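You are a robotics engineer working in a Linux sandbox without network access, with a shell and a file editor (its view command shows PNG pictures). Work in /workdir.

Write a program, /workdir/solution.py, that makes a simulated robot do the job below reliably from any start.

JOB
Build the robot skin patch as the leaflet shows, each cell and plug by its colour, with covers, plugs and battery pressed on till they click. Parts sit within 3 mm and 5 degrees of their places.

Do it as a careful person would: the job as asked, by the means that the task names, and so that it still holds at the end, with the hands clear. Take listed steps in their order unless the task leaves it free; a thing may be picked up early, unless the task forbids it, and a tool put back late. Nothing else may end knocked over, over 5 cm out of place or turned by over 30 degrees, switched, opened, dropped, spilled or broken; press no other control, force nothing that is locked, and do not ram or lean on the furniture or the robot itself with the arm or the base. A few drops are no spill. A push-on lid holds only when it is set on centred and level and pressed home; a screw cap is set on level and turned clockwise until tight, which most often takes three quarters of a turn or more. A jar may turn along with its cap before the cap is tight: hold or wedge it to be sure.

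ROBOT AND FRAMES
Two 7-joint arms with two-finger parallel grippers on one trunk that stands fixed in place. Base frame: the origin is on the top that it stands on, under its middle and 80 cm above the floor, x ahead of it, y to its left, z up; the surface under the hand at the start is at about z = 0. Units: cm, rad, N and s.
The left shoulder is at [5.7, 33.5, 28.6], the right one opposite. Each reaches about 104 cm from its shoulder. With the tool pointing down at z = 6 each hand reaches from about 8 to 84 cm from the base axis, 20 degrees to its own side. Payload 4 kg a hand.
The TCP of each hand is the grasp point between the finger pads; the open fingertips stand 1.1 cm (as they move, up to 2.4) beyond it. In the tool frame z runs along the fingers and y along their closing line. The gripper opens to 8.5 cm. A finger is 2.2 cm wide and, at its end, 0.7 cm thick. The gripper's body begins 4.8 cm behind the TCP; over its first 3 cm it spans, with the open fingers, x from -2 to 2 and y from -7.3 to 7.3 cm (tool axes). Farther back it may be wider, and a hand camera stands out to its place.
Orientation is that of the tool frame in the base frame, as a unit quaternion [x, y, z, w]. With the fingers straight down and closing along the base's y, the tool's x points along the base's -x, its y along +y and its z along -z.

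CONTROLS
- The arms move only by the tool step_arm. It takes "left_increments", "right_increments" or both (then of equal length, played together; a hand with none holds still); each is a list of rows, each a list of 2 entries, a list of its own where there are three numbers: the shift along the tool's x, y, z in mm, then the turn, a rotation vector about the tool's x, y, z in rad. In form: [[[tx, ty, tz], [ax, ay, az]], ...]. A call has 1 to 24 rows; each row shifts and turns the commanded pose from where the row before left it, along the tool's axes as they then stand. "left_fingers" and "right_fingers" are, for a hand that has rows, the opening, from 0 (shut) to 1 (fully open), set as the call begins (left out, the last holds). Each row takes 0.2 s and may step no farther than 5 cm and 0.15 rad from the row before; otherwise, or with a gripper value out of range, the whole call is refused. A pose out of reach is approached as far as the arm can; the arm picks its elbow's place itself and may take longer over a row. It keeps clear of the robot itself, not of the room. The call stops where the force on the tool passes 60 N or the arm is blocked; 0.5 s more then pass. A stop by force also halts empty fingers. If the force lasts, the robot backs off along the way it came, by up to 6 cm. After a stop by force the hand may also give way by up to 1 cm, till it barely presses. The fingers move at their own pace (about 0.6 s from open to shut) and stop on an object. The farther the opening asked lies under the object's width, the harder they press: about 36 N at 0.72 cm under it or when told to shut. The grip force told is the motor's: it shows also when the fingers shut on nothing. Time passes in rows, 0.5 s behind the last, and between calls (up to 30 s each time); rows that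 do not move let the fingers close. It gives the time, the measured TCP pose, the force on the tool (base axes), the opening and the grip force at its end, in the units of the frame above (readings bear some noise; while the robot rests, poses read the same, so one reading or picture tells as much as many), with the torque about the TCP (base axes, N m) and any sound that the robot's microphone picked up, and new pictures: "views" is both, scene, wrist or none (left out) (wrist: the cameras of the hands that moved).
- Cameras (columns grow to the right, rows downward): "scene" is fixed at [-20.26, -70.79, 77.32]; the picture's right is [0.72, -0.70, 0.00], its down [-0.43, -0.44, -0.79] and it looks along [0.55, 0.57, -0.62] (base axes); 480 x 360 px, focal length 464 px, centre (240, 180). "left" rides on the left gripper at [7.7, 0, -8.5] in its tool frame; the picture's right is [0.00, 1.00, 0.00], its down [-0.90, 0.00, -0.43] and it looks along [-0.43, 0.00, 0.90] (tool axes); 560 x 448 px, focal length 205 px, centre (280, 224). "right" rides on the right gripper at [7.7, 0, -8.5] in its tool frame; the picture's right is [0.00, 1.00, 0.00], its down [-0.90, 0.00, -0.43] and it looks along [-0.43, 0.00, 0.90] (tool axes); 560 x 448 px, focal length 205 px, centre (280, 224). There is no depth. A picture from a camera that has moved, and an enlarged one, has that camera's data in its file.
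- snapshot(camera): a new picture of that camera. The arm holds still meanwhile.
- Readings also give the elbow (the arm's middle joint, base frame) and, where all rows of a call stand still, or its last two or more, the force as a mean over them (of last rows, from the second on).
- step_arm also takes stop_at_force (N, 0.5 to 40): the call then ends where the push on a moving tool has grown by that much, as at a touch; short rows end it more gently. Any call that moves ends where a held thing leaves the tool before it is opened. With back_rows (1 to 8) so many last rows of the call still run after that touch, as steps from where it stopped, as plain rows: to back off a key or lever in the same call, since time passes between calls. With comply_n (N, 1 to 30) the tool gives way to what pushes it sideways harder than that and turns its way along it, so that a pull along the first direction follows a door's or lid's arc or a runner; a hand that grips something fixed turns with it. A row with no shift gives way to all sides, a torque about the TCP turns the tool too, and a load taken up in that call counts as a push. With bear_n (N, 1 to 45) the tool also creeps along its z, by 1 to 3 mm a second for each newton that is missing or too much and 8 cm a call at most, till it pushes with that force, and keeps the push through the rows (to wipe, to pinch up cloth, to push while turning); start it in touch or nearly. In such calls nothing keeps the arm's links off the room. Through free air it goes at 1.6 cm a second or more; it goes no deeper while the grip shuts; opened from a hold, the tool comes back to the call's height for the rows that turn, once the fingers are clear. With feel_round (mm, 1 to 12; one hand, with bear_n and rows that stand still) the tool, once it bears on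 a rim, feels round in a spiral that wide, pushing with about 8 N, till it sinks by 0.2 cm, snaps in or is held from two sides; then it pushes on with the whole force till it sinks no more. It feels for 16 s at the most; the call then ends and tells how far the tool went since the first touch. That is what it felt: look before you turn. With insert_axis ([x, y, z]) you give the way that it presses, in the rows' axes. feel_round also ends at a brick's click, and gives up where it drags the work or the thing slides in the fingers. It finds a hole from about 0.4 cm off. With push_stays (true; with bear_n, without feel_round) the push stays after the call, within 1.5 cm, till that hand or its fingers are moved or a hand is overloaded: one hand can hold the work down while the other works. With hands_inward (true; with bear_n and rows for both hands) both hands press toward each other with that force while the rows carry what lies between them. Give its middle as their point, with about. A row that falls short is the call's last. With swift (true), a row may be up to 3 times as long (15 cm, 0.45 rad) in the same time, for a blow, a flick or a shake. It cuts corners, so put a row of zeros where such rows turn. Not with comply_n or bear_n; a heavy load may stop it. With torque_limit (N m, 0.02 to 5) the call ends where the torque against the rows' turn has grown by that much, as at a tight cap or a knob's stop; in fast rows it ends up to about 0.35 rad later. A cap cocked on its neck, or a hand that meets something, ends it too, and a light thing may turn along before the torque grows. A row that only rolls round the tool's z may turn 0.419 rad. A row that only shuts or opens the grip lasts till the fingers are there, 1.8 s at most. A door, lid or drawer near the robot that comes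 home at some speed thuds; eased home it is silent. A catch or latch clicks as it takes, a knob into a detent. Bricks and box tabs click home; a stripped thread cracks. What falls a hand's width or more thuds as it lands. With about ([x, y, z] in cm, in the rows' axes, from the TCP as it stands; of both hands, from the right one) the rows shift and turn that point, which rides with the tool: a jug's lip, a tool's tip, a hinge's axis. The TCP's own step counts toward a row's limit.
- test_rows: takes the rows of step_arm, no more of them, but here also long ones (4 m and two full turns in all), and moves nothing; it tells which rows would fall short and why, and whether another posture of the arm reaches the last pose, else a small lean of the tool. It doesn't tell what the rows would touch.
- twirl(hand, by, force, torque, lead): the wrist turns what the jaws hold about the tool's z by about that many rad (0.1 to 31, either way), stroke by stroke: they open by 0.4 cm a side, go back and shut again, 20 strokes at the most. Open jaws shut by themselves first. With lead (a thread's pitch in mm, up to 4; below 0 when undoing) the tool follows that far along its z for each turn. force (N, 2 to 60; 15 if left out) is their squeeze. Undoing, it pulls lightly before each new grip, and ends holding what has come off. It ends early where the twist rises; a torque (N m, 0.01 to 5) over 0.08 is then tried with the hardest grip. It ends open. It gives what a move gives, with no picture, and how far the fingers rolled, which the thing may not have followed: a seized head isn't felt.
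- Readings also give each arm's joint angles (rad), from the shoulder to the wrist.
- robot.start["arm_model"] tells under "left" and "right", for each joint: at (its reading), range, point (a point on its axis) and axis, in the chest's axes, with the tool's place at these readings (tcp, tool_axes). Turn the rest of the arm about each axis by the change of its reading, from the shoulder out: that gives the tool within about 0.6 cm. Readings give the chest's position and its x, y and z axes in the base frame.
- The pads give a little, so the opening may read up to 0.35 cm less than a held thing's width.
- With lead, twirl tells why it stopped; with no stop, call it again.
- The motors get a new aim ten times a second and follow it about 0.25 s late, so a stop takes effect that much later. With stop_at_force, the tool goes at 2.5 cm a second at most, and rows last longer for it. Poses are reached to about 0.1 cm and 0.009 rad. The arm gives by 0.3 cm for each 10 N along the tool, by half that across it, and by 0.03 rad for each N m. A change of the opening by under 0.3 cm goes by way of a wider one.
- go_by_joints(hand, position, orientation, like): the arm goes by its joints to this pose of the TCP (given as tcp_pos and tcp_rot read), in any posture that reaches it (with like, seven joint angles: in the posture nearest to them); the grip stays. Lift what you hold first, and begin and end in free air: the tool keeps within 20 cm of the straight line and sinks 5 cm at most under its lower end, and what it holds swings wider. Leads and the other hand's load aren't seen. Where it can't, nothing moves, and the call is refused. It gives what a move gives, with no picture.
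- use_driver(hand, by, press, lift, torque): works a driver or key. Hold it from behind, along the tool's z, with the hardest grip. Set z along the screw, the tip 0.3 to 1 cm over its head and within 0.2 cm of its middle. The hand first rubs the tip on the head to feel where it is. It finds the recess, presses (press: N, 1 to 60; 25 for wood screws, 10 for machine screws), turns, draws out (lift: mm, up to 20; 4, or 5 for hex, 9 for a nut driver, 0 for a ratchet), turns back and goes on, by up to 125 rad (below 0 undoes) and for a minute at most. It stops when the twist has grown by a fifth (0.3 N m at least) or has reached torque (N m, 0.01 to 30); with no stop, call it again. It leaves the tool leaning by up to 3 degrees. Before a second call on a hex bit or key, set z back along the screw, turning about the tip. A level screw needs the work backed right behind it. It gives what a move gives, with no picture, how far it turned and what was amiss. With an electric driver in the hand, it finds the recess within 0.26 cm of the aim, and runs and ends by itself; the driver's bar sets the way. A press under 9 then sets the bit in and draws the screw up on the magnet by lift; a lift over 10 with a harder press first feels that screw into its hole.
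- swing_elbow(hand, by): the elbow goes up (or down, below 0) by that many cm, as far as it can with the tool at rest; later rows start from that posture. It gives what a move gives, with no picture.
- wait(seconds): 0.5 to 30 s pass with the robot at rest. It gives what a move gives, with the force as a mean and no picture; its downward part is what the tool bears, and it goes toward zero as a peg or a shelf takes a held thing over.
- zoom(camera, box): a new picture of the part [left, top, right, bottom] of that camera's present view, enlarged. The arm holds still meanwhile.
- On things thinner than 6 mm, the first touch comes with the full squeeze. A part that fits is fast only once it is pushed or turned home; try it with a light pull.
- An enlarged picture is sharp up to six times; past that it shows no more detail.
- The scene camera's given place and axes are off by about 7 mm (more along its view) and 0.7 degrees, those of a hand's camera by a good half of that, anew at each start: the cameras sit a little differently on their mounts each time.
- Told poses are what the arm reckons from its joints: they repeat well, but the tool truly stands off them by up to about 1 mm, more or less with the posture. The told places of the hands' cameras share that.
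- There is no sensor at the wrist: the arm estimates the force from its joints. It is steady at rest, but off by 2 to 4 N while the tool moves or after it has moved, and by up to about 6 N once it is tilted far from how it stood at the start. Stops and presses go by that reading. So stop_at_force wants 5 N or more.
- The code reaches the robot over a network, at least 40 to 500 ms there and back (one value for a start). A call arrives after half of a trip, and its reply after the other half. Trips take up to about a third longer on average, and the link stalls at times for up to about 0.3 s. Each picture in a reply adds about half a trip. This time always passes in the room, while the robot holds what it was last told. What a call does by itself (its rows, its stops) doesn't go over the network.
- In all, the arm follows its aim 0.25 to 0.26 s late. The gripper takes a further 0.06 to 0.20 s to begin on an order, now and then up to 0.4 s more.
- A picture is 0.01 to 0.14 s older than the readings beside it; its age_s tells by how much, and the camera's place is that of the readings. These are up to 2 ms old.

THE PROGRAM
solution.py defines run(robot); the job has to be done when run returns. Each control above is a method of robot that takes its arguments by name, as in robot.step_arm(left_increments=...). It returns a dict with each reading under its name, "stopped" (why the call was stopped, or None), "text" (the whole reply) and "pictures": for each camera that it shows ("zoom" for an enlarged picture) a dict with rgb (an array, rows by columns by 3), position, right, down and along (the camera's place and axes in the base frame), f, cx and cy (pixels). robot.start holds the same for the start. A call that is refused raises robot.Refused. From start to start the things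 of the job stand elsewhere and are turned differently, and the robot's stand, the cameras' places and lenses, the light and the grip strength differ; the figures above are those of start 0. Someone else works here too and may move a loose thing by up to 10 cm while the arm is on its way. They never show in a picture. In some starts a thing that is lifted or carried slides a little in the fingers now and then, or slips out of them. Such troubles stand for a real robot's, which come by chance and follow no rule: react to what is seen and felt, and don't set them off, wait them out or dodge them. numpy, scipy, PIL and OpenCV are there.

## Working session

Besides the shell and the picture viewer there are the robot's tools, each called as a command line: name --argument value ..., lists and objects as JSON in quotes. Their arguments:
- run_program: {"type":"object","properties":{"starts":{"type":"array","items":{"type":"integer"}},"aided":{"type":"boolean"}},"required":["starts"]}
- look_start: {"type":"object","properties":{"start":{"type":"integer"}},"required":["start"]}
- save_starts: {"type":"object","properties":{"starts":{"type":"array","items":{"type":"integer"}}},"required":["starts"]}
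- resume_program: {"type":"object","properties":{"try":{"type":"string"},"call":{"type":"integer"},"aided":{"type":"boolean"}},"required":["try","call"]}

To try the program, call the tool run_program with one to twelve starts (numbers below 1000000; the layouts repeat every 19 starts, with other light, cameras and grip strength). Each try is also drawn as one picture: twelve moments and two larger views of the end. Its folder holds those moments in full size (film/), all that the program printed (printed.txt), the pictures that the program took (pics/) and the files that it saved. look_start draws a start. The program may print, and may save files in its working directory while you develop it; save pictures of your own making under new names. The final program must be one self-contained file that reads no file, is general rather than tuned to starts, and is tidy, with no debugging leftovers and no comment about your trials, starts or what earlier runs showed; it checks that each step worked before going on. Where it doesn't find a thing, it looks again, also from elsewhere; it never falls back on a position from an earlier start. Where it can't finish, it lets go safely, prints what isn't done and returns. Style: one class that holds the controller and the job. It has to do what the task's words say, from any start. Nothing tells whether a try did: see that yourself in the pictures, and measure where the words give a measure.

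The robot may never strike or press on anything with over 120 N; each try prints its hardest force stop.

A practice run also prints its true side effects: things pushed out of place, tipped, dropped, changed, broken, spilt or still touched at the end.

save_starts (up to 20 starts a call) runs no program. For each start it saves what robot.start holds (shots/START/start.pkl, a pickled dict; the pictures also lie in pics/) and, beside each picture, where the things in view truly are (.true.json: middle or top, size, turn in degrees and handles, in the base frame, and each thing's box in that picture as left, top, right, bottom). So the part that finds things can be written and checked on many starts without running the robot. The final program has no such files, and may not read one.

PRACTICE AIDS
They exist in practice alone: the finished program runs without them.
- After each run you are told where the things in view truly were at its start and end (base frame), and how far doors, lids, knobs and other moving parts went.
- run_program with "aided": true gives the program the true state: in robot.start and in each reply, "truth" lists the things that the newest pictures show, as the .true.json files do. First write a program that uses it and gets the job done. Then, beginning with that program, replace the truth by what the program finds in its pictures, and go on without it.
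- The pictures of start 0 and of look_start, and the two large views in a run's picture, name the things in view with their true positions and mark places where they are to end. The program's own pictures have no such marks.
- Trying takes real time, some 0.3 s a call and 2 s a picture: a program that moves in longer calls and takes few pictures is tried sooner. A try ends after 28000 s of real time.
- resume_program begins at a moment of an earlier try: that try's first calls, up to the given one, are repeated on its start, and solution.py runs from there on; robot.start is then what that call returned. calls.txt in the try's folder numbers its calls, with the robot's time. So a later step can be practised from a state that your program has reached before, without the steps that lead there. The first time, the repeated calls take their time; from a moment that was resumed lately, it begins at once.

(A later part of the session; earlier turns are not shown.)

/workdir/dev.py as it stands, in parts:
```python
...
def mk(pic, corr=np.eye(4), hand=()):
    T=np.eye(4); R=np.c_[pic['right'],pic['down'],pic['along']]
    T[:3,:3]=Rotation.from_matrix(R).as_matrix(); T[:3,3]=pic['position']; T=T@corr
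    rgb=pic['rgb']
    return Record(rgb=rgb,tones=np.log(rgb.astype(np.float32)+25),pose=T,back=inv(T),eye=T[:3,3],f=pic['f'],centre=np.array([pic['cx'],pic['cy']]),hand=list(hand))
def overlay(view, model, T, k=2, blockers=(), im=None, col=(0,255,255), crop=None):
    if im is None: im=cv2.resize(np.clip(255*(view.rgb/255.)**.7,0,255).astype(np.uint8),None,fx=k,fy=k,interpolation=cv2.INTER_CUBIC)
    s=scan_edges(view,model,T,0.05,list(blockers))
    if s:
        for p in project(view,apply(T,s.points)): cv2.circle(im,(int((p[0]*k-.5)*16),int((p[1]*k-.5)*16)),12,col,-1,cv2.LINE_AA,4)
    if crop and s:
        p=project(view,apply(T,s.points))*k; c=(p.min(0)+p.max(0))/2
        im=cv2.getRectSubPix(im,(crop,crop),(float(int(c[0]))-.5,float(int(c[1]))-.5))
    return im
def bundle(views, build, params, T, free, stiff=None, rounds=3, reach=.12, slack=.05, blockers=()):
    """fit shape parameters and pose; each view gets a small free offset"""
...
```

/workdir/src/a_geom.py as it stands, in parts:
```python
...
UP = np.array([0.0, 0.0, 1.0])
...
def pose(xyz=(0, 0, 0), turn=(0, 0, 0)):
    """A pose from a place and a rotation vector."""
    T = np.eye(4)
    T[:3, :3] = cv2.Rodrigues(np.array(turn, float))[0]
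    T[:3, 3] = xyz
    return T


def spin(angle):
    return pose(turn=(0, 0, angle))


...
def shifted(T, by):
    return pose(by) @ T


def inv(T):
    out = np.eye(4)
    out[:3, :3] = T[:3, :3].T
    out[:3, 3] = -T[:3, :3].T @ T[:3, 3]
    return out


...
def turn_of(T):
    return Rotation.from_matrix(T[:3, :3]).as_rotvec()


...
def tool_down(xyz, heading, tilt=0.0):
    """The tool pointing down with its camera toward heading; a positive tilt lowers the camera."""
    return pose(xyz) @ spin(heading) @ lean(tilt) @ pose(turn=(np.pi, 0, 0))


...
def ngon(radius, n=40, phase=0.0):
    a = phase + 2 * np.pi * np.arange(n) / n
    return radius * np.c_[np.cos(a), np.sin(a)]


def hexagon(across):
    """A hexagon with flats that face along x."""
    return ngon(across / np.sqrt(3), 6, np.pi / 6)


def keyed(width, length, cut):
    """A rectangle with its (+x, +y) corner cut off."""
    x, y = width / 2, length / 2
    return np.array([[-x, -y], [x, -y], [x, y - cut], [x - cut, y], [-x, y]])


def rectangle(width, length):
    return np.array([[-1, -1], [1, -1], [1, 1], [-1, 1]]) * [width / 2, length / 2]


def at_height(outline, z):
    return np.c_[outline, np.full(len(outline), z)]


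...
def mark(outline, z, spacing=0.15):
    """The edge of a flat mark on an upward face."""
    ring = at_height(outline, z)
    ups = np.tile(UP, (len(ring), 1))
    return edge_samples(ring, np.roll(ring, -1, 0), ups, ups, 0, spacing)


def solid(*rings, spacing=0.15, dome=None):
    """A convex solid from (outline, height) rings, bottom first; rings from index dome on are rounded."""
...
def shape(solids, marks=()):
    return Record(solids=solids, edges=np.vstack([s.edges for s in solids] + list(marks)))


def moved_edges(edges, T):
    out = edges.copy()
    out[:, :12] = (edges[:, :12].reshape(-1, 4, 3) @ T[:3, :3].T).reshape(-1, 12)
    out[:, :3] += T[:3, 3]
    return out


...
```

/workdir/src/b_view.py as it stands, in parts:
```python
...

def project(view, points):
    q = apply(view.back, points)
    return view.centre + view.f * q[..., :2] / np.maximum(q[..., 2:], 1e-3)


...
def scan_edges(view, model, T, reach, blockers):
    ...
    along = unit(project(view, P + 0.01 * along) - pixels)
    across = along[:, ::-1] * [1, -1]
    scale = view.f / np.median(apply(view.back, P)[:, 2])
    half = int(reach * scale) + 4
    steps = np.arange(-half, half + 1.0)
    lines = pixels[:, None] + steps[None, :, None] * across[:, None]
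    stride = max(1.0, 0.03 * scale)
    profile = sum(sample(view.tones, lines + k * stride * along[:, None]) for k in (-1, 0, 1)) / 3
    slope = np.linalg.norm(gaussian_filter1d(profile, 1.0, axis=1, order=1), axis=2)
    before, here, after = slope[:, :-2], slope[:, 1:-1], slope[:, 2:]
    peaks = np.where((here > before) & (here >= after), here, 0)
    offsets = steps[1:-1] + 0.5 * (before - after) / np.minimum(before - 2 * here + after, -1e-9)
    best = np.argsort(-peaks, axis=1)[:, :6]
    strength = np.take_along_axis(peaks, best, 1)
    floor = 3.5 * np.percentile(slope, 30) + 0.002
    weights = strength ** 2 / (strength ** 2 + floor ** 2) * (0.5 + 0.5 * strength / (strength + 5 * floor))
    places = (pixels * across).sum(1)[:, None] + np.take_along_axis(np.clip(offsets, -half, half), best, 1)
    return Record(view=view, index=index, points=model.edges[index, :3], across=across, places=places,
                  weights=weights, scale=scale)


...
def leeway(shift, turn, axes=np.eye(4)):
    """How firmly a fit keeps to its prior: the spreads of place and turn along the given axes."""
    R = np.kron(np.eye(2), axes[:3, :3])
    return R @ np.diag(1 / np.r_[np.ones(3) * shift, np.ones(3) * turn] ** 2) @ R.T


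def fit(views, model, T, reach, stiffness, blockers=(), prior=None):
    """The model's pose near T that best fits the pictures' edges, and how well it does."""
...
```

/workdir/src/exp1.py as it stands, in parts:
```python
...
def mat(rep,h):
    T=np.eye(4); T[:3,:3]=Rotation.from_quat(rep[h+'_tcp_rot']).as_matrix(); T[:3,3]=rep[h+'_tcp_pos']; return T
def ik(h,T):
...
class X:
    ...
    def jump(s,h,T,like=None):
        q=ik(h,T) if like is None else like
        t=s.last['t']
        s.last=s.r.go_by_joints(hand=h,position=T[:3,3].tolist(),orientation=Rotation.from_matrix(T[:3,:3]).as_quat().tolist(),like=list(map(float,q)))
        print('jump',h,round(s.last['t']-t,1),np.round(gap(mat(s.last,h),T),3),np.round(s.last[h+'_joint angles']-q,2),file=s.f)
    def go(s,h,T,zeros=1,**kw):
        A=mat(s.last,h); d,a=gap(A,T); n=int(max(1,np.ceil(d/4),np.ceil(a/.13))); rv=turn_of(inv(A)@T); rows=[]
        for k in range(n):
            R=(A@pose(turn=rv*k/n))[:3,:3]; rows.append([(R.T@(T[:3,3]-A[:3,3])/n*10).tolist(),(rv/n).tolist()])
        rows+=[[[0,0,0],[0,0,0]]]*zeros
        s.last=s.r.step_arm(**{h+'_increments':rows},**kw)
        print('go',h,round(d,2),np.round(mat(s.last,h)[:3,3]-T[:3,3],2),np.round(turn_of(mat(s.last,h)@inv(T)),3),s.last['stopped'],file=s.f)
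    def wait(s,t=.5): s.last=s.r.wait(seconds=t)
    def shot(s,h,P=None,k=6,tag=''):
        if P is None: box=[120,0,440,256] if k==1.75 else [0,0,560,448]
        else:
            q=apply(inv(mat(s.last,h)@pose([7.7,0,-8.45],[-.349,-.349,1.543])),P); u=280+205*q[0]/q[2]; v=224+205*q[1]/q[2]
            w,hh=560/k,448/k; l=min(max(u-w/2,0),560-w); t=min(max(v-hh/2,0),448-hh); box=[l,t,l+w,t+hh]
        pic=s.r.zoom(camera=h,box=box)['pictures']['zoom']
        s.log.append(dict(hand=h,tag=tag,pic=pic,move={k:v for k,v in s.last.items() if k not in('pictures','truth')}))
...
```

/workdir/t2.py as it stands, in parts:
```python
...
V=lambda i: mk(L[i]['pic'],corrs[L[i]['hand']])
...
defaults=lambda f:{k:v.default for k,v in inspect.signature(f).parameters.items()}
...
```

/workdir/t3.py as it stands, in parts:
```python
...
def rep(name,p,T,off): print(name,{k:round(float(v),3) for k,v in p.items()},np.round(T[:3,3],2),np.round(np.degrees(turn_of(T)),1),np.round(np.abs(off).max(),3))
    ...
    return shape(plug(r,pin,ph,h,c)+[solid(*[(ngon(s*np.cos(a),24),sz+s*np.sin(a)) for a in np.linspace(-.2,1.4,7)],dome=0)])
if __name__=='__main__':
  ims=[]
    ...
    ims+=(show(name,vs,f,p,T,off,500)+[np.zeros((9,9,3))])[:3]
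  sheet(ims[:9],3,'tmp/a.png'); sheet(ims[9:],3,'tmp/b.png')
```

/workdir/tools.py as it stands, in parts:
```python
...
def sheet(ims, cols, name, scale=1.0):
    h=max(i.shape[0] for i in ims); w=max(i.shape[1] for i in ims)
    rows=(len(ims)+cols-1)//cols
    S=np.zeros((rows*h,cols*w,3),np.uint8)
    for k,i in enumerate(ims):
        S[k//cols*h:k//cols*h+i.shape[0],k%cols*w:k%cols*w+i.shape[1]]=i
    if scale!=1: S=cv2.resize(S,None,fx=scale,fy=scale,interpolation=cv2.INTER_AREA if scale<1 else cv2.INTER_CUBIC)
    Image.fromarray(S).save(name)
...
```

View /workdir/tmp/b.png

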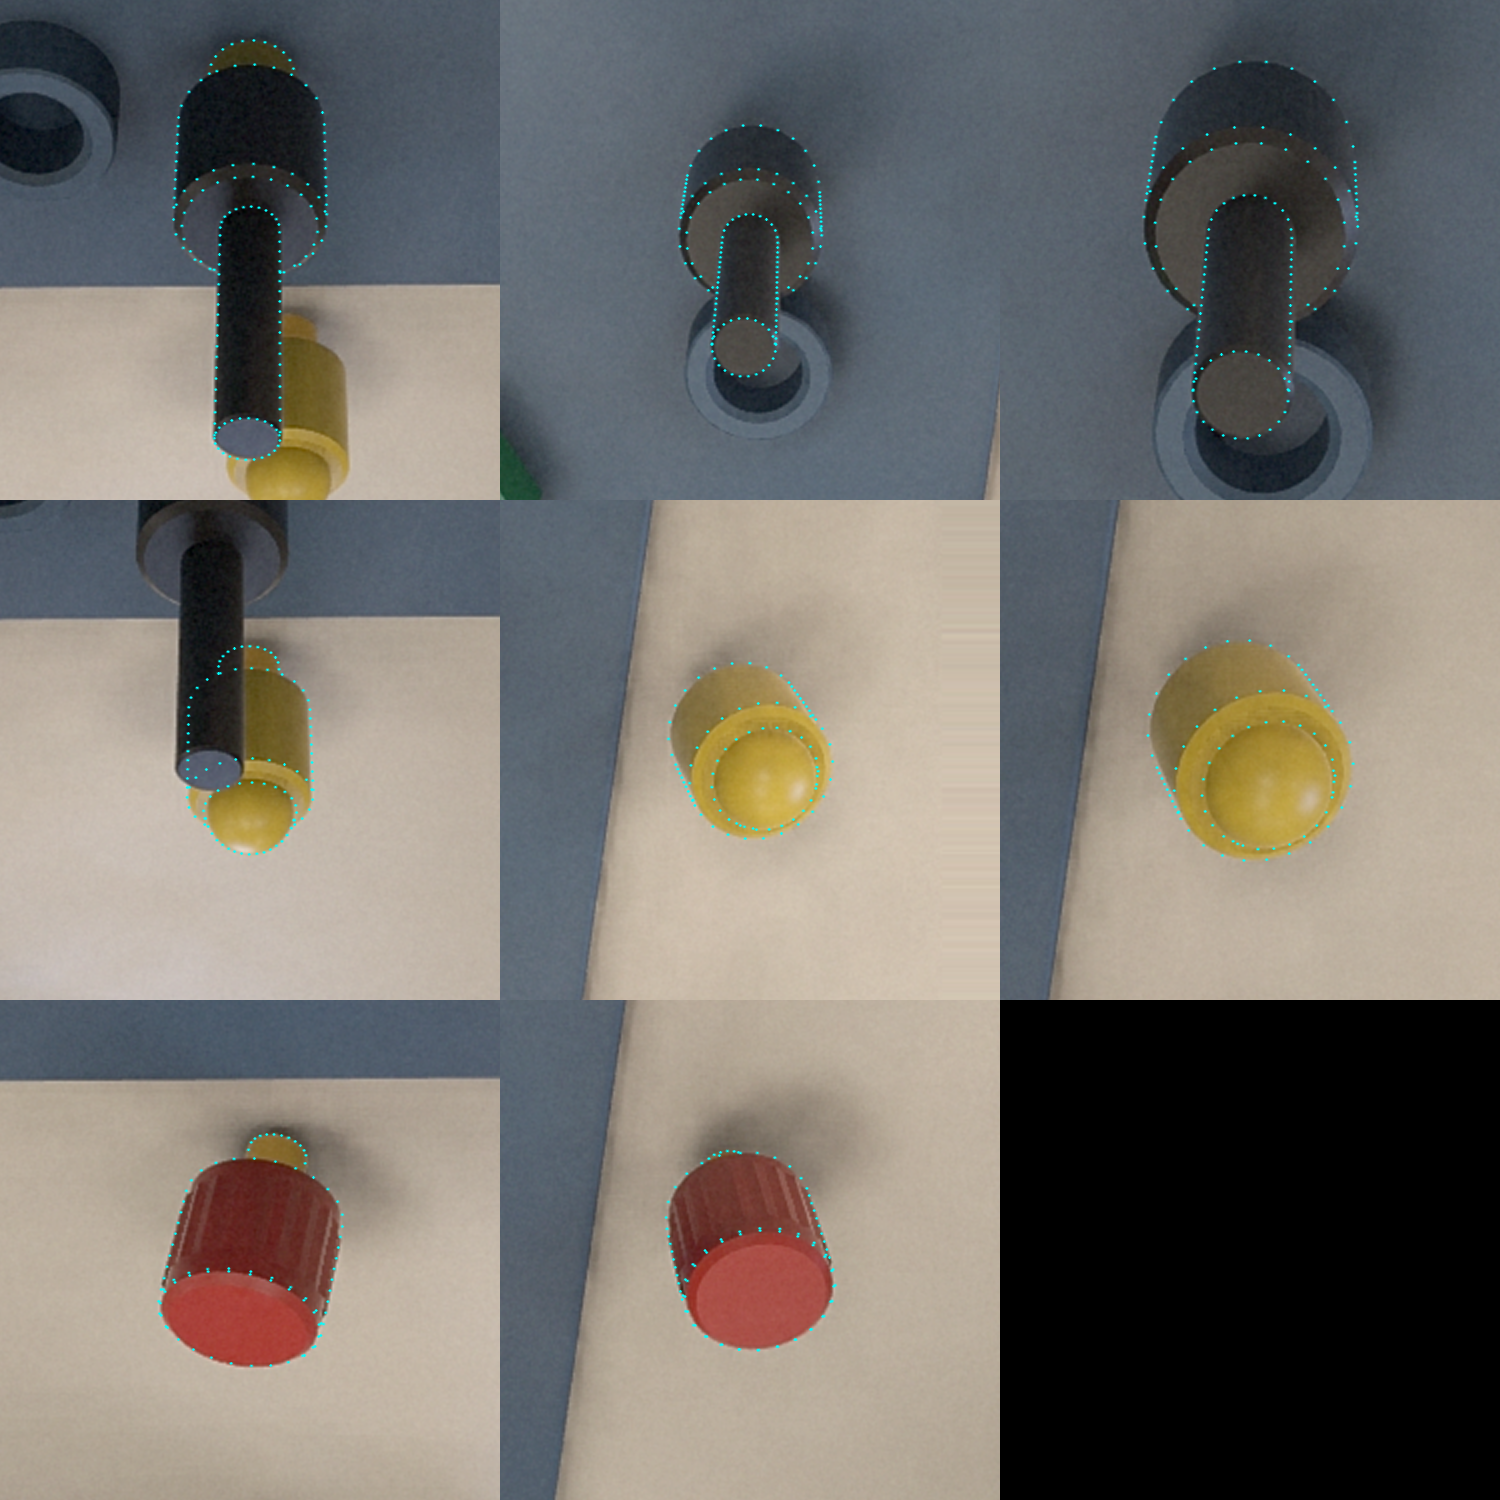

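```bash
cd /workdir && cat > t4.py <<'EOF'
from t3 import *
def walls(outer,inner,h):
    out=[]
    for k in range(len(outer)):
        j=(k+1)%len(outer); q=np.array([inner[k],outer[k],outer[j],inner[j]]); out.append(solid((q,0),(q,h)))
    return out
def wall_edges(outer,inner,h):
    s=solid((outer,0),(outer,h),spacing=.3); e=s.edges
    ring=at_height(inner,h); ups=np.tile(UP,(len(ring),1))
    return [e[e[:,2]>h-.01],mark(inner,h,.3)]
def grown(w,l,cut,d): return keyed(w+2*d,l+2*d,cut+d*(2-2**.5))
def carrier(r=.8,w=.4,hy=2.775,by=-6.775,hx=9.2,bx=9.2,pitch=5.6,g=.8,sx=-4,W=25,Ln=19,ao=3.7,ai=3.15,wh=.4,px=9.2,py=2.775,qx=9.2,qy=-6.775,di=.075,do=.35,dr=1.15,d=.17):
    SE=[np.array([sx,0.])]+[np.array([sx,0.])+pitch*np.array([np.cos(a),np.sin(a)]) for a in np.arange(6)*np.pi/3]
    ms=[mark(ngon(r,20)+s,0) for s in SE]+[mark(ngon(g,20)+[hx,hy],0),mark(ngon(g,20)+[bx,by],0),mark(rectangle(W,Ln),0,.5)]
    for s in SE: ms+=wall_edges(hexagon(ao)+s,hexagon(ai)+s,wh)+[mark(ngon(d,6)+s+q,0) for q in ngon(dr,6)]
    ms+=wall_edges(grown(4,10.8,.9,do)+[px,py],grown(4,10.8,.9,di)+[px,py],wh)
    ms+=wall_edges(grown(4.4,3,.9,do)+[qx,qy],grown(4.4,3,.9,di)+[qx,qy],wh)
    for i in range(7):
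        for j in range(i):
            if np.linalg.norm(SE[i]-SE[j])<6:
                d=SE[i]-SE[j]; e=mark(rectangle(1.0,w),0,.24); e=e[np.abs(e[:,3])>.5]
                ms.append(moved_edges(e,pose(np.r_[(SE[i]+SE[j])/2,0],[0,0,np.arctan2(d[1],d[0])])))
    return Record(solids=[],edges=np.vstack(ms))
if __name__=='__main__':
  ims=[]
  for idx,T in (((0,1,3,4,5),pose([28.131,2.546,1.5],[0,0,np.radians(-89.48)])),((7,8,10,12,13),pose([28.24,2.846,1.5],[0,0,np.radians(-89.3)]))):
    vs=[V(i) for i in idx]; p=defaults(carrier); free=[k for k in p]
    p,T,off=bundle(vs,carrier,p,T,free,reach=.2,rounds=2); rep('c',p,T,off)
    ims+=[overlay(vs[k],carrier(**p),shifted(T,off[k]),k=3) for k in ((2,4) if not ims else (3,))]
  sheet(ims[1:3],1,'tmp/a.png',.9)
EOF
time python t4.py
```

```text
c {'r': 0.815, 'w': 0.418, 'hy': 2.787, 'by': -6.764, 'hx': 9.096, 'bx': 9.092, 'pitch': 5.577, 'g': 0.813, 'sx': -4.044, 'W': 24.384, 'Ln': 18.604, 'ao': 3.353, 'ai': 3.28, 'wh': 0.238, 'px': 9.101, 'py': 2.797, 'qx': 9.102, 'qy': -6.807, 'di': 0.109, 'do': 0.341, 'dr': 1.145, 'd': 0.182} [28.14  2.49  1.59] [ -0.    0.2 -89.5] 0.066
c {'r': 0.811, 'w': 0.405, 'hy': 2.795, 'by': -6.781, 'hx': 9.241, 'bx': 9.239, 'pitch': 5.583, 'g': 0.81, 'sx': -3.925, 'W': 24.437, 'Ln': 18.623, 'ao': 3.469, 'ai': 3.193, 'wh': 0.353, 'px': 9.241, 'py': 2.805, 'qx': 9.239, 'qy': -6.797, 'di': 0.098, 'do': 0.331, 'dr': 1.146, 'd': 0.178} [28.25  2.92  1.54] [  0.2   0.2 -89.3] 0.066
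real	0m22.764s
user	0m36.880s
sys	0m0.797s
```

View /workdir/tmp/a.png

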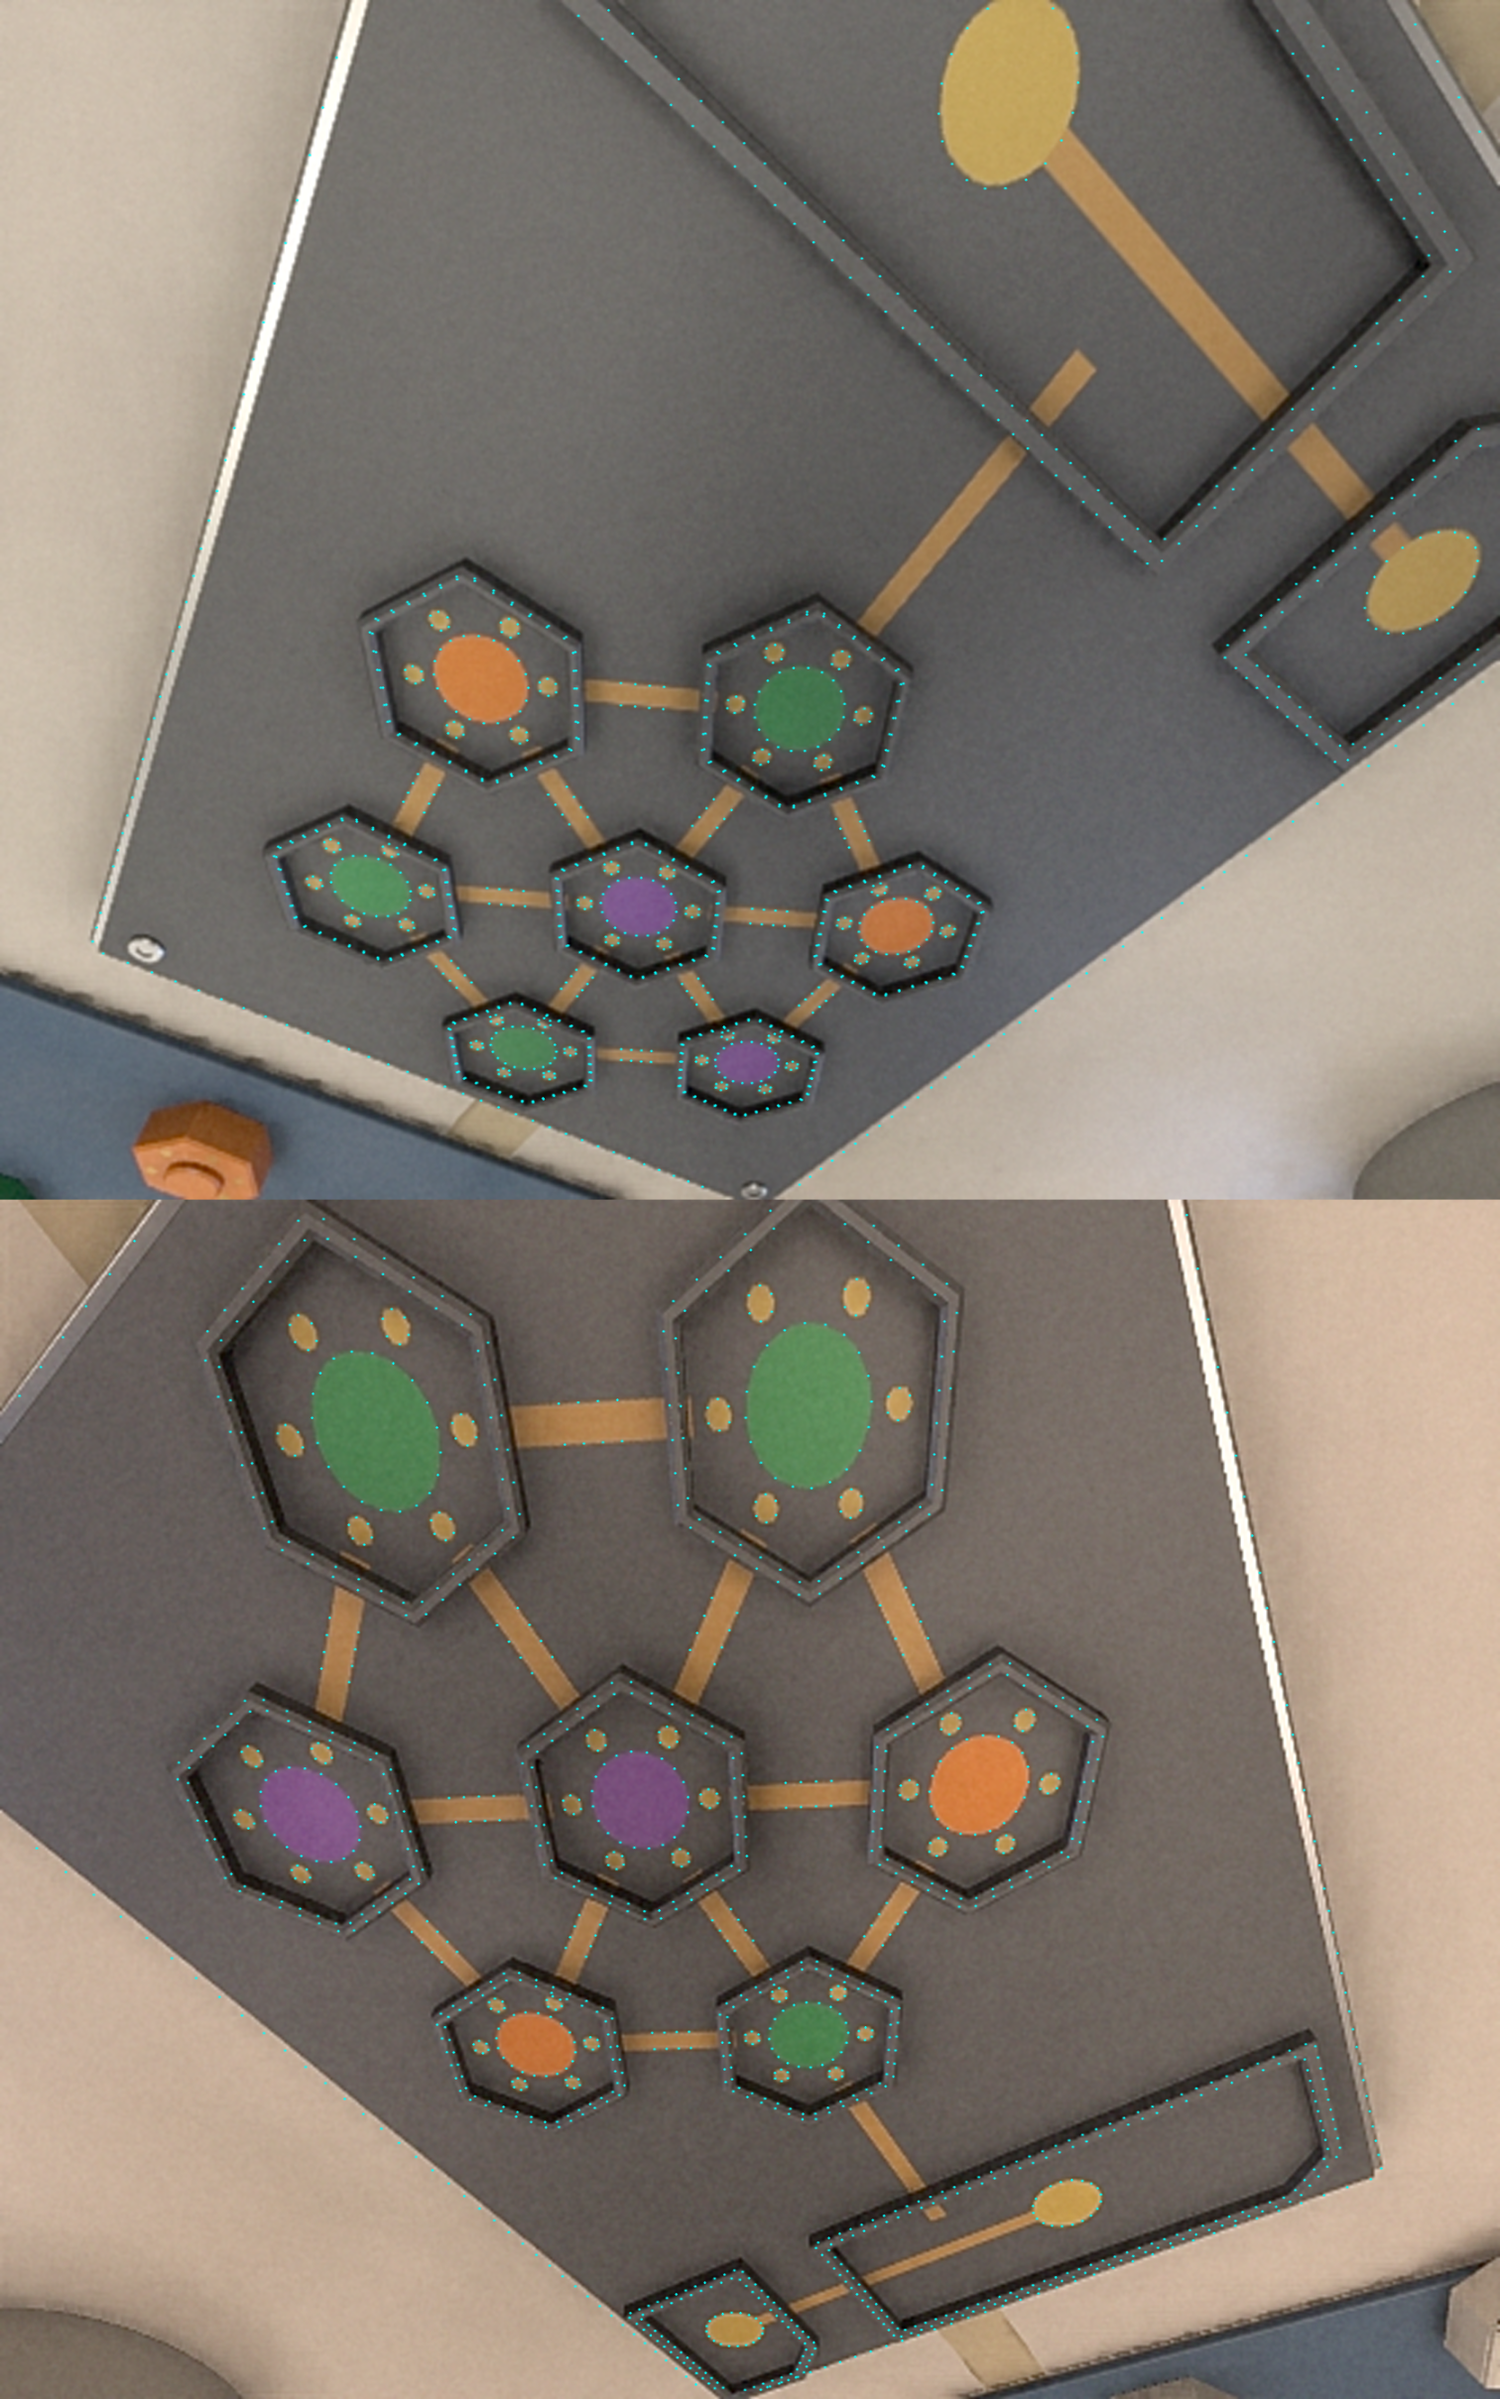

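```bash
cd /workdir && python - <<'EOF'
s=open('src/b_view.py').read()
old=s[s.index("    slope = np.linalg.norm(gaussian_filter1d"):s.index("    places = (pixels")]
new='''    slope = np.linalg.norm(gaussian_filter1d(profile, 1.0, axis=1, order=1), axis=2)
    before, here, after = slope[:, :-2], slope[:, 1:-1], slope[:, 2:]
    contrast = here / np.sqrt(profile[:, 1:-1].mean(2) + 20)
    peaks = np.where((here > before) & (here >= after), contrast, 0)
    offsets = steps[1:-1] + 0.5 * (before - after) / np.minimum(before - 2 * here + after, -1e-9)
    best = np.argsort(-peaks, axis=1)[:, :6]
    strength = np.take_along_axis(peaks, best, 1)
    floor = view.grain
    weights = strength ** 2 / (strength ** 2 + floor ** 2) * (0.5 + 0.5 * strength / (strength + 5 * floor))
'''
s=s.replace(old,new)
s=s.replace('''def project(view, points):''','''def make_view(picture, correction, hand=()):
    """A picture with its camera's corrected pose, and the hand's parts that stand in the way."""
    T = pose(picture["position"], Rotation.from_matrix(np.c_[picture["right"], picture["down"], picture["along"]]).as_rotvec())
    T = T @ correction
    tones = picture["rgb"].astype(np.float32)
    slope = np.linalg.norm(gaussian_filter1d(cv2.blur(tones, (1, 3))[::8], 1.0, axis=1, order=1), axis=2)
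    grain = 3.5 * np.percentile(slope / np.sqrt(tones[::8].mean(2) + 20), 40) + 0.02
    return Record(rgb=picture["rgb"], tones=tones, grain=grain, pose=T, back=inv(T), eye=T[:3, 3], f=picture["f"],
                  centre=np.array([picture["cx"], picture["cy"]]), hand=list(hand))


def project(view, points):''')
open('src/b_view.py','w').write(s)
d=open('dev.py').read()
d=d[:d.index('def mk(')]+'def mk(pic, corr=np.eye(4), hand=()): return make_view(pic,corr,hand)\n'+d[d.index('def overlay('):]
open('dev.py','w').write(d)
EOF
python t1.py | grep -v '^[lr{]' ; python t3.py; cat runs/007_start0/log.txt | tail -22
```

```text
[]
[0, 1, 2, 3, 4] [-0.012  0.146  0.117] [-0.03  0.19  0.05] [28.132  2.556] -89.41 0.016
[0, 3, 4] [-0.004  0.155  0.115] [-0.02  0.16  0.05] [28.131  2.561] -89.41 0.017
[0, 1, 2, 3, 4, 5, 6] [-0.022  0.123  0.114] [-0.07  0.19  0.15] [28.131  2.546] -89.49 0.019
[0, 1, 2, 3, 4] [-0.178  0.107 -0.468] [-0.37 -0.31 -0.11] [28.225  2.848] -89.27 0.021
[0, 3, 4] [-0.169  0.126 -0.459] [-0.33 -0.33 -0.11] [28.228  2.852] -89.26 0.023
[0, 1, 2, 3, 4, 5, 6] [-0.156  0.126 -0.472] [-0.33 -0.36 -0.07] [28.242  2.846] -89.33 0.03
cell {'a': 3.022, 'h': 1.49, 'c': 0.104, 'r': 0.761, 'H': 1.832, 'c2': 0.103, 'dr': 1.156, 'd': 0.144, 'b': 0.1} [38.42 29.04  0.62] [  0.1   0.2 -89.5] 0.022
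cover {'a': 4.206, 'h': 1.848, 'c': 0.13, 'cw': 0.121, 'r': 0.908} [ 37.41 -26.44   0.55] [  0.1   0.2 -93.5] 0.037
hub {'w': 4.016, 'l': 10.907, 'h': 1.688, 'cut': 0.907, 'r': 1.269, 'y0': 3.234, 'y1': -0.212, 'y2': -3.647, 'r0': 0.698, 'r1': 0.57, 'r2': 0.493, 'x': -0.018} [ 22.79 -24.54   0.59] [ 0.3  0.4 -6.9] 0.029
black {'r': 0.851, 'pin': 0.57, 'ph': 0.792, 'h': 2.556, 'c': 0.096, 'rod': 0.333, 'H': 5.575} [24.64 22.77  0.77] [ 0.1  0.2 20.6] 0.008
yellow {'r': 0.877, 'pin': 0.446, 'ph': 0.835, 'h': 2.711, 'c': 0.234, 's': 0.633, 'sz': 2.658} [19.53 22.33  0.16] [  0.2  -0.1 -10.8] 0.009
red {'r': 0.877, 'pin': 0.44, 'ph': 0.766, 'h': 2.391, 'c': 0.012} [19.23 29.69  0.27] [-0.4 -0.4 91.9] 0.006
go right 5.96 [ 0.04 -0.04 -0.02] [-0.007 -0.002 -0.005] None
go right 6.0 [-0.07  0.02  0.03] [ 0.002  0.004 -0.001] None
jump right 7.5 [0.025 0.004] [ 0.06 -0.    0.07  0.   -0.01  0.01  0.02]
go right 5.99 [-0.06 -0.03 -0.03] [ 0.003 -0.002  0.003] None
go right 6.01 [-0.01  0.07  0.07] [-0.004 -0.001 -0.006] None
jump right 4.4 [0.064 0.004] [-0.02 -0.   -0.02  0.    0.01 -0.   -0.01]
go right 6.03 [-0.01  0.04 -0.02] [ 0.004  0.004 -0.001] None
go right 6.03 [0.07 0.03 0.05] [-0.002 -0.002  0.002] None
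jump right 2.0 [0.017 0.006] [-0.03  0.   -0.02 -0.   -0.    0.    0.01]
go right 6.0 [-0.01 -0.04 -0.01] [-0.004 -0.     0.005] None
go right 5.99 [ 0.05 -0.02 -0.07] [ 0.006 -0.001 -0.003] None
jump right 1.8 [0.051 0.004] [ 0.03 -0.    0.04  0.    0.   -0.    0.01]
go right 5.99 [-0.03  0.    0.01] [0.001 0.001 0.002] None
go right 5.97 [0.03 0.02 0.01] [-0.003  0.003  0.002] None
jump right 6.7 [0.024 0.003] [ 0.04 -0.    0.05 -0.   -0.02  0.    0.03]
jump left 3.9 [0.014 0.007] [-0.02  0.   -0.02 -0.    0.01  0.   -0.01]
jump right 0.8 [0.022 0.003] [ 0.04 -0.    0.05 -0.   -0.02  0.    0.03]
go right 0.0 [0. 0. 0.] [0. 0. 0.] None
go right 0.0 [0. 0. 0.] [0. 0. 0.] None
jump right 5.5 [0.055 0.007] [-0.02  0.   -0.02 -0.    0.01  0.   -0.01]
go right 0.0 [ 0.    0.   -0.02] [0.    0.    0.008] None
go right 0.0 [0. 0. 0.] [0. 0. 0.] None
```

```bash
cd /workdir && cat > src/c_parts.py <<'EOF'


# ---------------------------------------------------------------- the kit (a part's origin is under its middle)

def rod(radius, low, high, bevel=0.0):
    rings = [(ngon(radius, 24), low), (ngon(radius, 24), high - bevel)]
    return solid(*rings, *([(ngon(radius - bevel, 24), high)] if bevel else []))


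def plug_shape(pin, radius, *top):
    tip = solid((ngon(pin - 0.1, 24), 0), (ngon(pin, 24), 0.1), (ngon(pin, 24), 1.0))
    return shape([tip, rod(radius, 1.0, 2.73, 0.1), *top])


SOCKETS = {"black": (3.21, 0.69), "yellow": (-0.21, 0.58), "red": (-3.62, 0.49)}
CELL = shape([solid((hexagon(2.8), 0), (hexagon(3.0), 0.1), (hexagon(3.0), 1.4), (hexagon(2.8), 1.5)), rod(0.75, 1.5, 1.83, 0.1)],
             [mark(ngon(0.145, 8) + dot, 1.5) for dot in ngon(1.15, 6)])
COVER = shape([solid((hexagon(4.18), 0), (hexagon(4.18), 1.73), (hexagon(3.94), 1.85))], [mark(ngon(0.9, 30), 1.85)])
HUB = shape([solid((keyed(4.0, 10.84, 0.9), 0), (keyed(4.0, 10.84, 0.9), 1.7))],
            [mark(ngon(r, 30) + [0, y], 1.7) for y, mouth in SOCKETS.values() for r in (1.25, mouth)])
BATTERY = shape([solid((keyed(4.4, 3.0, 0.9), 0), (keyed(4.4, 3.0, 0.9), 1.85))])
PLUGS = {"black": plug_shape(0.51, 0.85, rod(0.33, 2.73, 5.72)),
         "yellow": plug_shape(0.42, 0.85, solid(*[(ngon(0.63 * np.cos(a), 24), 2.75 + 0.63 * np.sin(a))
                                                   for a in np.linspace(0, 1.4, 6)], dome=1)),
         "red": plug_shape(0.32, 0.87)}

SEATS = np.vstack([[0, 0], ngon(5.56, 6)]) + [-3.97, 0]
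HUB_POCKET, BATTERY_POCKET = np.array([9.13, 2.775]), np.array([9.13, -6.75])
DECK = 1.5


def trace(a, b, trim):
    """The two long edges of a copper trace from a to b, without its ends."""
    edges = mark(rectangle(np.linalg.norm(b - a) - 2 * trim, 0.4), 0, 0.2)
    return moved_edges(edges[np.abs(edges[:, 3]) > 0.5], pose([*(a + b) / 2, 0], [0, 0, np.arctan2(*(b - a)[::-1])]))


CARRIER = shape([], [mark(ngon(0.8, 20) + spot, 0) for spot in [*SEATS, HUB_POCKET, BATTERY_POCKET]]
                + [mark(ngon(0.175, 6) + seat + dot, 0) for seat in SEATS for dot in ngon(1.14, 6)]
                + [trace(a, b, 2.1) for k, a in enumerate(SEATS) for b in SEATS[:k] if np.linalg.norm(a - b) < 6]
                + [trace(SEATS[1] + [2.1, 0], np.array([6.4, 0]), 0), trace(HUB_POCKET - [0, 1], HUB_POCKET - [0, 5], 0)])
EOF
cat > src/exp2.py <<'EOF'

CORR={'left':pose([-0.012,0.146,0.117],np.radians([-0.03,0.19,0.05])),'right':pose([-0.178,0.107,-0.468],np.radians([-0.37,-0.31,-0.11]))}
def tip(w): return 1.1+np.sqrt(5.75**2-(3.7-(8.53-w)/2)**2)-4.4
def fingers(w):
    return [solid((rectangle(2.2,1.4)+[0,s*(w/2+.7)],tip(w)-6),(rectangle(2.2,1.4)+[0,s*(w/2+.7)],tip(w))) for s in (-1,1)]
class Y(X):
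    def say(s,*a): print(*a,file=s.f)
    def state(s,h,tag):
        l=s.last; t=l['text']
        extra=[ln for ln in t.split('\n') if not any(ln.startswith(k) for k in ('t:','left_','right_','chest'))]
        s.say(tag,l['t'],l[h+'_tcp_pos'],l[h+'_contact_force'],l[h+'_ft_torque'],l[h+'_grip_width'],l[h+'_gripper_force'],l['stopped'],extra)
    def view(s,h,P,k,tag):
        s.shot(h,P,k,tag); return make_view(s.log[-1]['pic'],CORR[h],[(mat(s.last,h),fingers(s.last[h+'_grip_width']))])
    def rows(s,h,d,n,zeros=0,**kw):
        R=mat(s.last,h)[:3,:3]
        s.last=s.r.step_arm(**{h+'_increments':[[(R.T@np.array(d)*10/n).tolist(),[0,0,0]]]*n+[[[0,0,0],[0,0,0]]]*zeros},**kw)
    def do(s,h,name,model,T,w,hd,tilt,gz,target,hd2,ref=None,blockers=(),hover=1.2,press=(15,30,40)):
        s.say('=====',name)
        G=T@tool_down([0,0,gz],hd,tilt)@pose([0,0,-tip(w)])
        s.jump(h,shifted(G,[0,0,10])); s.go(h,shifted(G,[0,0,5]),**{h+'_fingers':(w+1)/8.5}); s.wait(); s.state(h,'above')
        v=s.view(h,T[:3,3]+[0,0,1],4 if name!='hub' else 2.2,name+' pre')
        T2,sc=fit([v],model,T,.4,leeway([.5,.5,.1],[.02,.02,.1])); s.say('fit',np.round(T2[:3,3]-T[:3,3],2),np.round(turn_of(T2@inv(T)),3),sc)
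        G=T2@inv(T)@G; s.go(h,G,stop_at_force=8); s.state(h,'down'); s.go(h,G); s.state(h,'down2')
        s.rows(h,[0,0,0],1,**{h+'_fingers':0}); s.state(h,'shut')
        H=inv(mat(s.last,h))@T2
        s.go(h,shifted(G,[0,0,7])); s.wait(); s.state(h,'lifted')
        v=s.view(h,(mat(s.last,h)@H)[:3,3]+[0,0,1],4 if name!='hub' else 1.8,name+' held')
        T3,sc=fit([v],model,mat(s.last,h)@H,.3,leeway(.3,.05)); H2=inv(mat(s.last,h))@T3; s.say('held',np.round(H2[:3,3]-H[:3,3],3),np.round(turn_of(H2@inv(H)),3),sc); H=H2
        P=s.C[h]@target@spin(hd2)@inv(H)
        s.go(h,shifted(P,[0,0,7])); s.go(h,shifted(P,[0,0,hover+2])); s.wait(); s.state(h,'hover')
        s.say('j',s.last[h+'_joint angles'])
        for k in range(2):
            tool=mat(s.last,h)
            v=s.view(h,(tool@H)[:3,3]+[0,0,1],4 if name!='hub' else 1.8,name+' held2')
            T3,sc=fit([v],model,tool@H,.2,leeway(.3,.05)); H2=inv(tool)@T3; s.say('held',np.round(H2[:3,3]-H[:3,3],3),np.round(turn_of(H2@inv(H)),3),sc); H=H2
            v=s.view(h,None,1.75,name+' target')
            if ref is None:
                C,sc=fit([v],CARRIER,s.C[h],.3,leeway(.3,[.005,.005,.02]),[(T3,model.solids)]+list(blockers)); s.say('carrier',np.round(C[:3,3],3),np.round(np.degrees(turn_of(C)),2),sc)
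            else:
                C,sc=fit([v],HUB,s.C[h]@ref,.3,leeway(.3,[.005,.005,.02]),[(T3,model.solids)]+list(blockers)); C=C@inv(ref); s.say('hub',np.round(C[:3,3],3),np.round(np.degrees(turn_of(C)),2),sc)
            P=C@target@spin(hd2)@inv(H)
            s.go(h,shifted(P,[0,0,hover]),zeros=2); s.go(h,shifted(P,[0,0,hover]),zeros=2); s.wait(); s.state(h,'aligned')
        s.rows(h,[0,0,-hover-.3],10,stop_at_force=7); s.state(h,'in'); s.say('to go',np.round(mat(s.last,h)[:3,3]-P[:3,3],2))
        s.wait(); s.state(h,'rest')
        for F in press:
            s.rows(h,[0,0,0],6,bear_n=F); s.state(h,'bear%d'%F); s.say('to go',np.round(mat(s.last,h)[:3,3]-P[:3,3],2))
        s.wait(); s.state(h,'rest')
        s.view(h,P[:3,3]-[0,0,2],4,name+' pressed')
        s.rows(h,[0,0,0],1,**{h+'_fingers':(w+.6)/8.5}); s.state(h,'open')
        s.rows(h,[0,0,8],4); s.wait(); s.state(h,'up'); s.view(h,None,1.75,name+' after')
def run(robot):
    x=Y(robot); x.f=open('log.txt','w'); pi=np.pi; rad=np.radians
    x.C={'left':pose([28.13,2.556,1.5],[0,0,rad(-89.4)]),'right':pose([28.225,2.848,1.5],[0,0,rad(-89.3)])}
    park=lambda h,s: x.jump(h,tool_down([32,40*s,30],2.0*s))
    try:
        park('right',-1)
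        x.do('left','cell',CELL,pose([38.42,29.04,.6],[0,0,rad(-89.5)]),3,pi/2,0,.6,pose([*SEATS[1],0]),0,press=(8,15))
        park('left',1)
        x.do('right','cover',COVER,pose([37.41,-26.44,.55],[0,0,rad(-93.5)]),4.18,pi/2,0,1.0,pose([*SEATS[1],0]),0,hover=2.2,press=(8,15,22,30,40))
        x.do('right','hub',HUB,pose([22.79,-24.54,.59],[0,0,rad(-6.9)]),4,pi/2,0.3,.95,pose([*HUB_POCKET,0]),0,press=(8,15))
        x.do('right','battery',BATTERY,pose([21.52,-35.19,.55],[0,0,rad(-150)]),3,pi,0.3,.95,pose([*BATTERY_POCKET,0]),0,press=(8,15,22,30,40))
        park('right',-1)
        x.do('left','black',PLUGS['black'],pose([24.64,22.77,.6]),1.7,-.5,0,1.4,pose([*HUB_POCKET+[0,3.21],.7]),.5,ref=pose([*HUB_POCKET,0]),hover=1.5,press=(8,15,22,30))
    except Exception as e:
        import traceback; traceback.print_exc()
    pickle.dump(x.log,open('exp2.pkl','wb')); x.f.close()
EOF
sed -n '1,/^def run/p' src/exp1.py | head -n -1 > src/expx.py
cat src/a_geom.py src/b_view.py src/c_parts.py src/expx.py src/exp2.py > solution.py && python -c "
exec(open('solution.py').read())
pi=np.pi; rad=np.radians
for T,hd,t in ((pose([22.79,-24.54,.59],[0,0,rad(-6.9)]),pi/2,.3),(pose([22.79,-24.54,.59],[0,0,rad(-6.9)]),pi/2,.6),(pose([22.79,-24.54,.59],[0,0,rad(-6.9)]),-pi/2,-.6),(pose([21.52,-35.19,.55],[0,0,rad(-150)]),pi,.3),(pose([21.52,-35.19,.55],[0,0,rad(-150)]),pi,.45)):
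    G=T@tool_down([0,0,.95],hd,t)@pose([0,0,-2.3]); print(ik('right',G).round(2), ik('right',shifted(G,[0,0,10])).round(2))
G=pose([24.64,22.77,.6])@tool_down([0,0,1.4],-.5,0.2)@pose([0,0,-2.3]); print(ik('left',G).round(2))
"
```

```text
[0.79 0.55 0.   2.48 0.48 0.4  0.19] [0.79 0.21 0.   2.37 0.25 0.83 0.47]
[0.96 0.73 0.   2.25 0.4  0.75 0.11] [0.96 0.44 0.   2.2  0.31 1.06 0.26]
[ 0.96  0.73  0.    2.25  0.4   0.75 -3.03] [ 0.96  0.44  0.    2.2   0.31  1.06 -2.88]
[0.11 0.54 0.   2.52 0.33 0.37 0.08] [0.11 0.18 0.   2.4  0.16 0.84 0.29]
[0.18 0.63 0.   2.39 0.28 0.56 0.08] [0.18 0.31 0.   2.31 0.18 0.96 0.21]
[ 0.5   0.52  0.    2.4  -0.    0.43 -0.  ]
```

```bash
cd /workdir && sed -i "s/3,pi,0.3,.95,/3,pi,0.45,1.1,/; s/1.7,-.5,0,1.4,/1.7,-.5,0.2,1.6,/" src/exp2.py && cat src/a_geom.py src/b_view.py src/c_parts.py src/expx.py src/exp2.py > solution.py
```

```text
(no output)
```

run_program --starts '[0]'

```text
start 0: the program ran to its end; ended at 235 s after 176 calls; force stops 0; side effects: none; picture: runs/008_start0/film.png
truly, at the start (base frame, cm): skin carrier middle [28.1, 2.6, 1.0], turned -90.0 degrees; range cell middle [27.5, 33.3, 1.5], turned 5.0 degrees; force cell middle [38.4, 29.1, 1.5], turned -90.0 degrees; heat cell middle [33.7, 46.0, 1.5], turned -104.0 degrees; force cell middle [27.7, 41.9, 1.5], turned -175.0 degrees; force cell middle [29.2, 27.9, 1.5], turned -89.0 degrees; range cell middle [38.3, 35.9, 1.5], turned -90.0 degrees; heat cell middle [33.3, 21.7, 1.5], turned -97.0 degrees; skin hub middle [22.7, -24.7, 1.5], turned -7.0 degrees; cell cover middle [40.8, -17.8, 1.4], turned -12.0 degrees; cell cover middle [37.3, -26.6, 1.5], turned -94.0 degrees; cell cover middle [38.6, -34.8, 1.5],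 turned -70.0 degrees; cell cover middle [36.0, -43.1, 1.5], turned 67.0 degrees; cell cover middle [30.3, -19.1, 1.5], turned -94.0 degrees; cell cover middle [29.8, -26.1, 1.5], turned -94.0 degrees; cell cover middle [29.3, -33.1, 1.5], turned -94.0 degrees
truly, at the end (base frame, cm): skin carrier middle [28.1, 2.6, 1.0], turned -90.0 degrees; range cell middle [27.5, 33.3, 1.5], turned 5.0 degrees; force cell middle [28.2, 1.0, 2.3], turned -90.0 degrees; heat cell middle [33.7, 46.0, 1.5], turned -104.0 degrees; force cell middle [27.7, 41.9, 1.5], turned -175.0 degrees; force cell middle [29.2, 27.9, 1.5], turned -89.0 degrees; range cell middle [38.3, 35.9, 1.5], turned -90.0 degrees; heat cell middle [33.3, 21.7, 1.5], turned -97.0 degrees; skin hub middle [31.0, -6.6, 2.3], turned -90.0 degrees; cell cover middle [40.8, -17.8, 1.4], turned -12.0 degrees; cell cover middle [28.2, 1.0, 2.3], turned -90.0 degrees; cell cover middle [38.6, -34.8, 1.5], turned -70.0 degrees; cell cover middle [36.0, -43.1, 1.5], turned 67.0 degrees; cell cover middle [30.3, -19.1, 1.5], turned -94.0 degrees; cell cover middle [29.8, -26.1, 1.5], turned -94.0 degrees; cell cover middle [29.3, -33.1, 1.5], turned -94.0 degrees
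```

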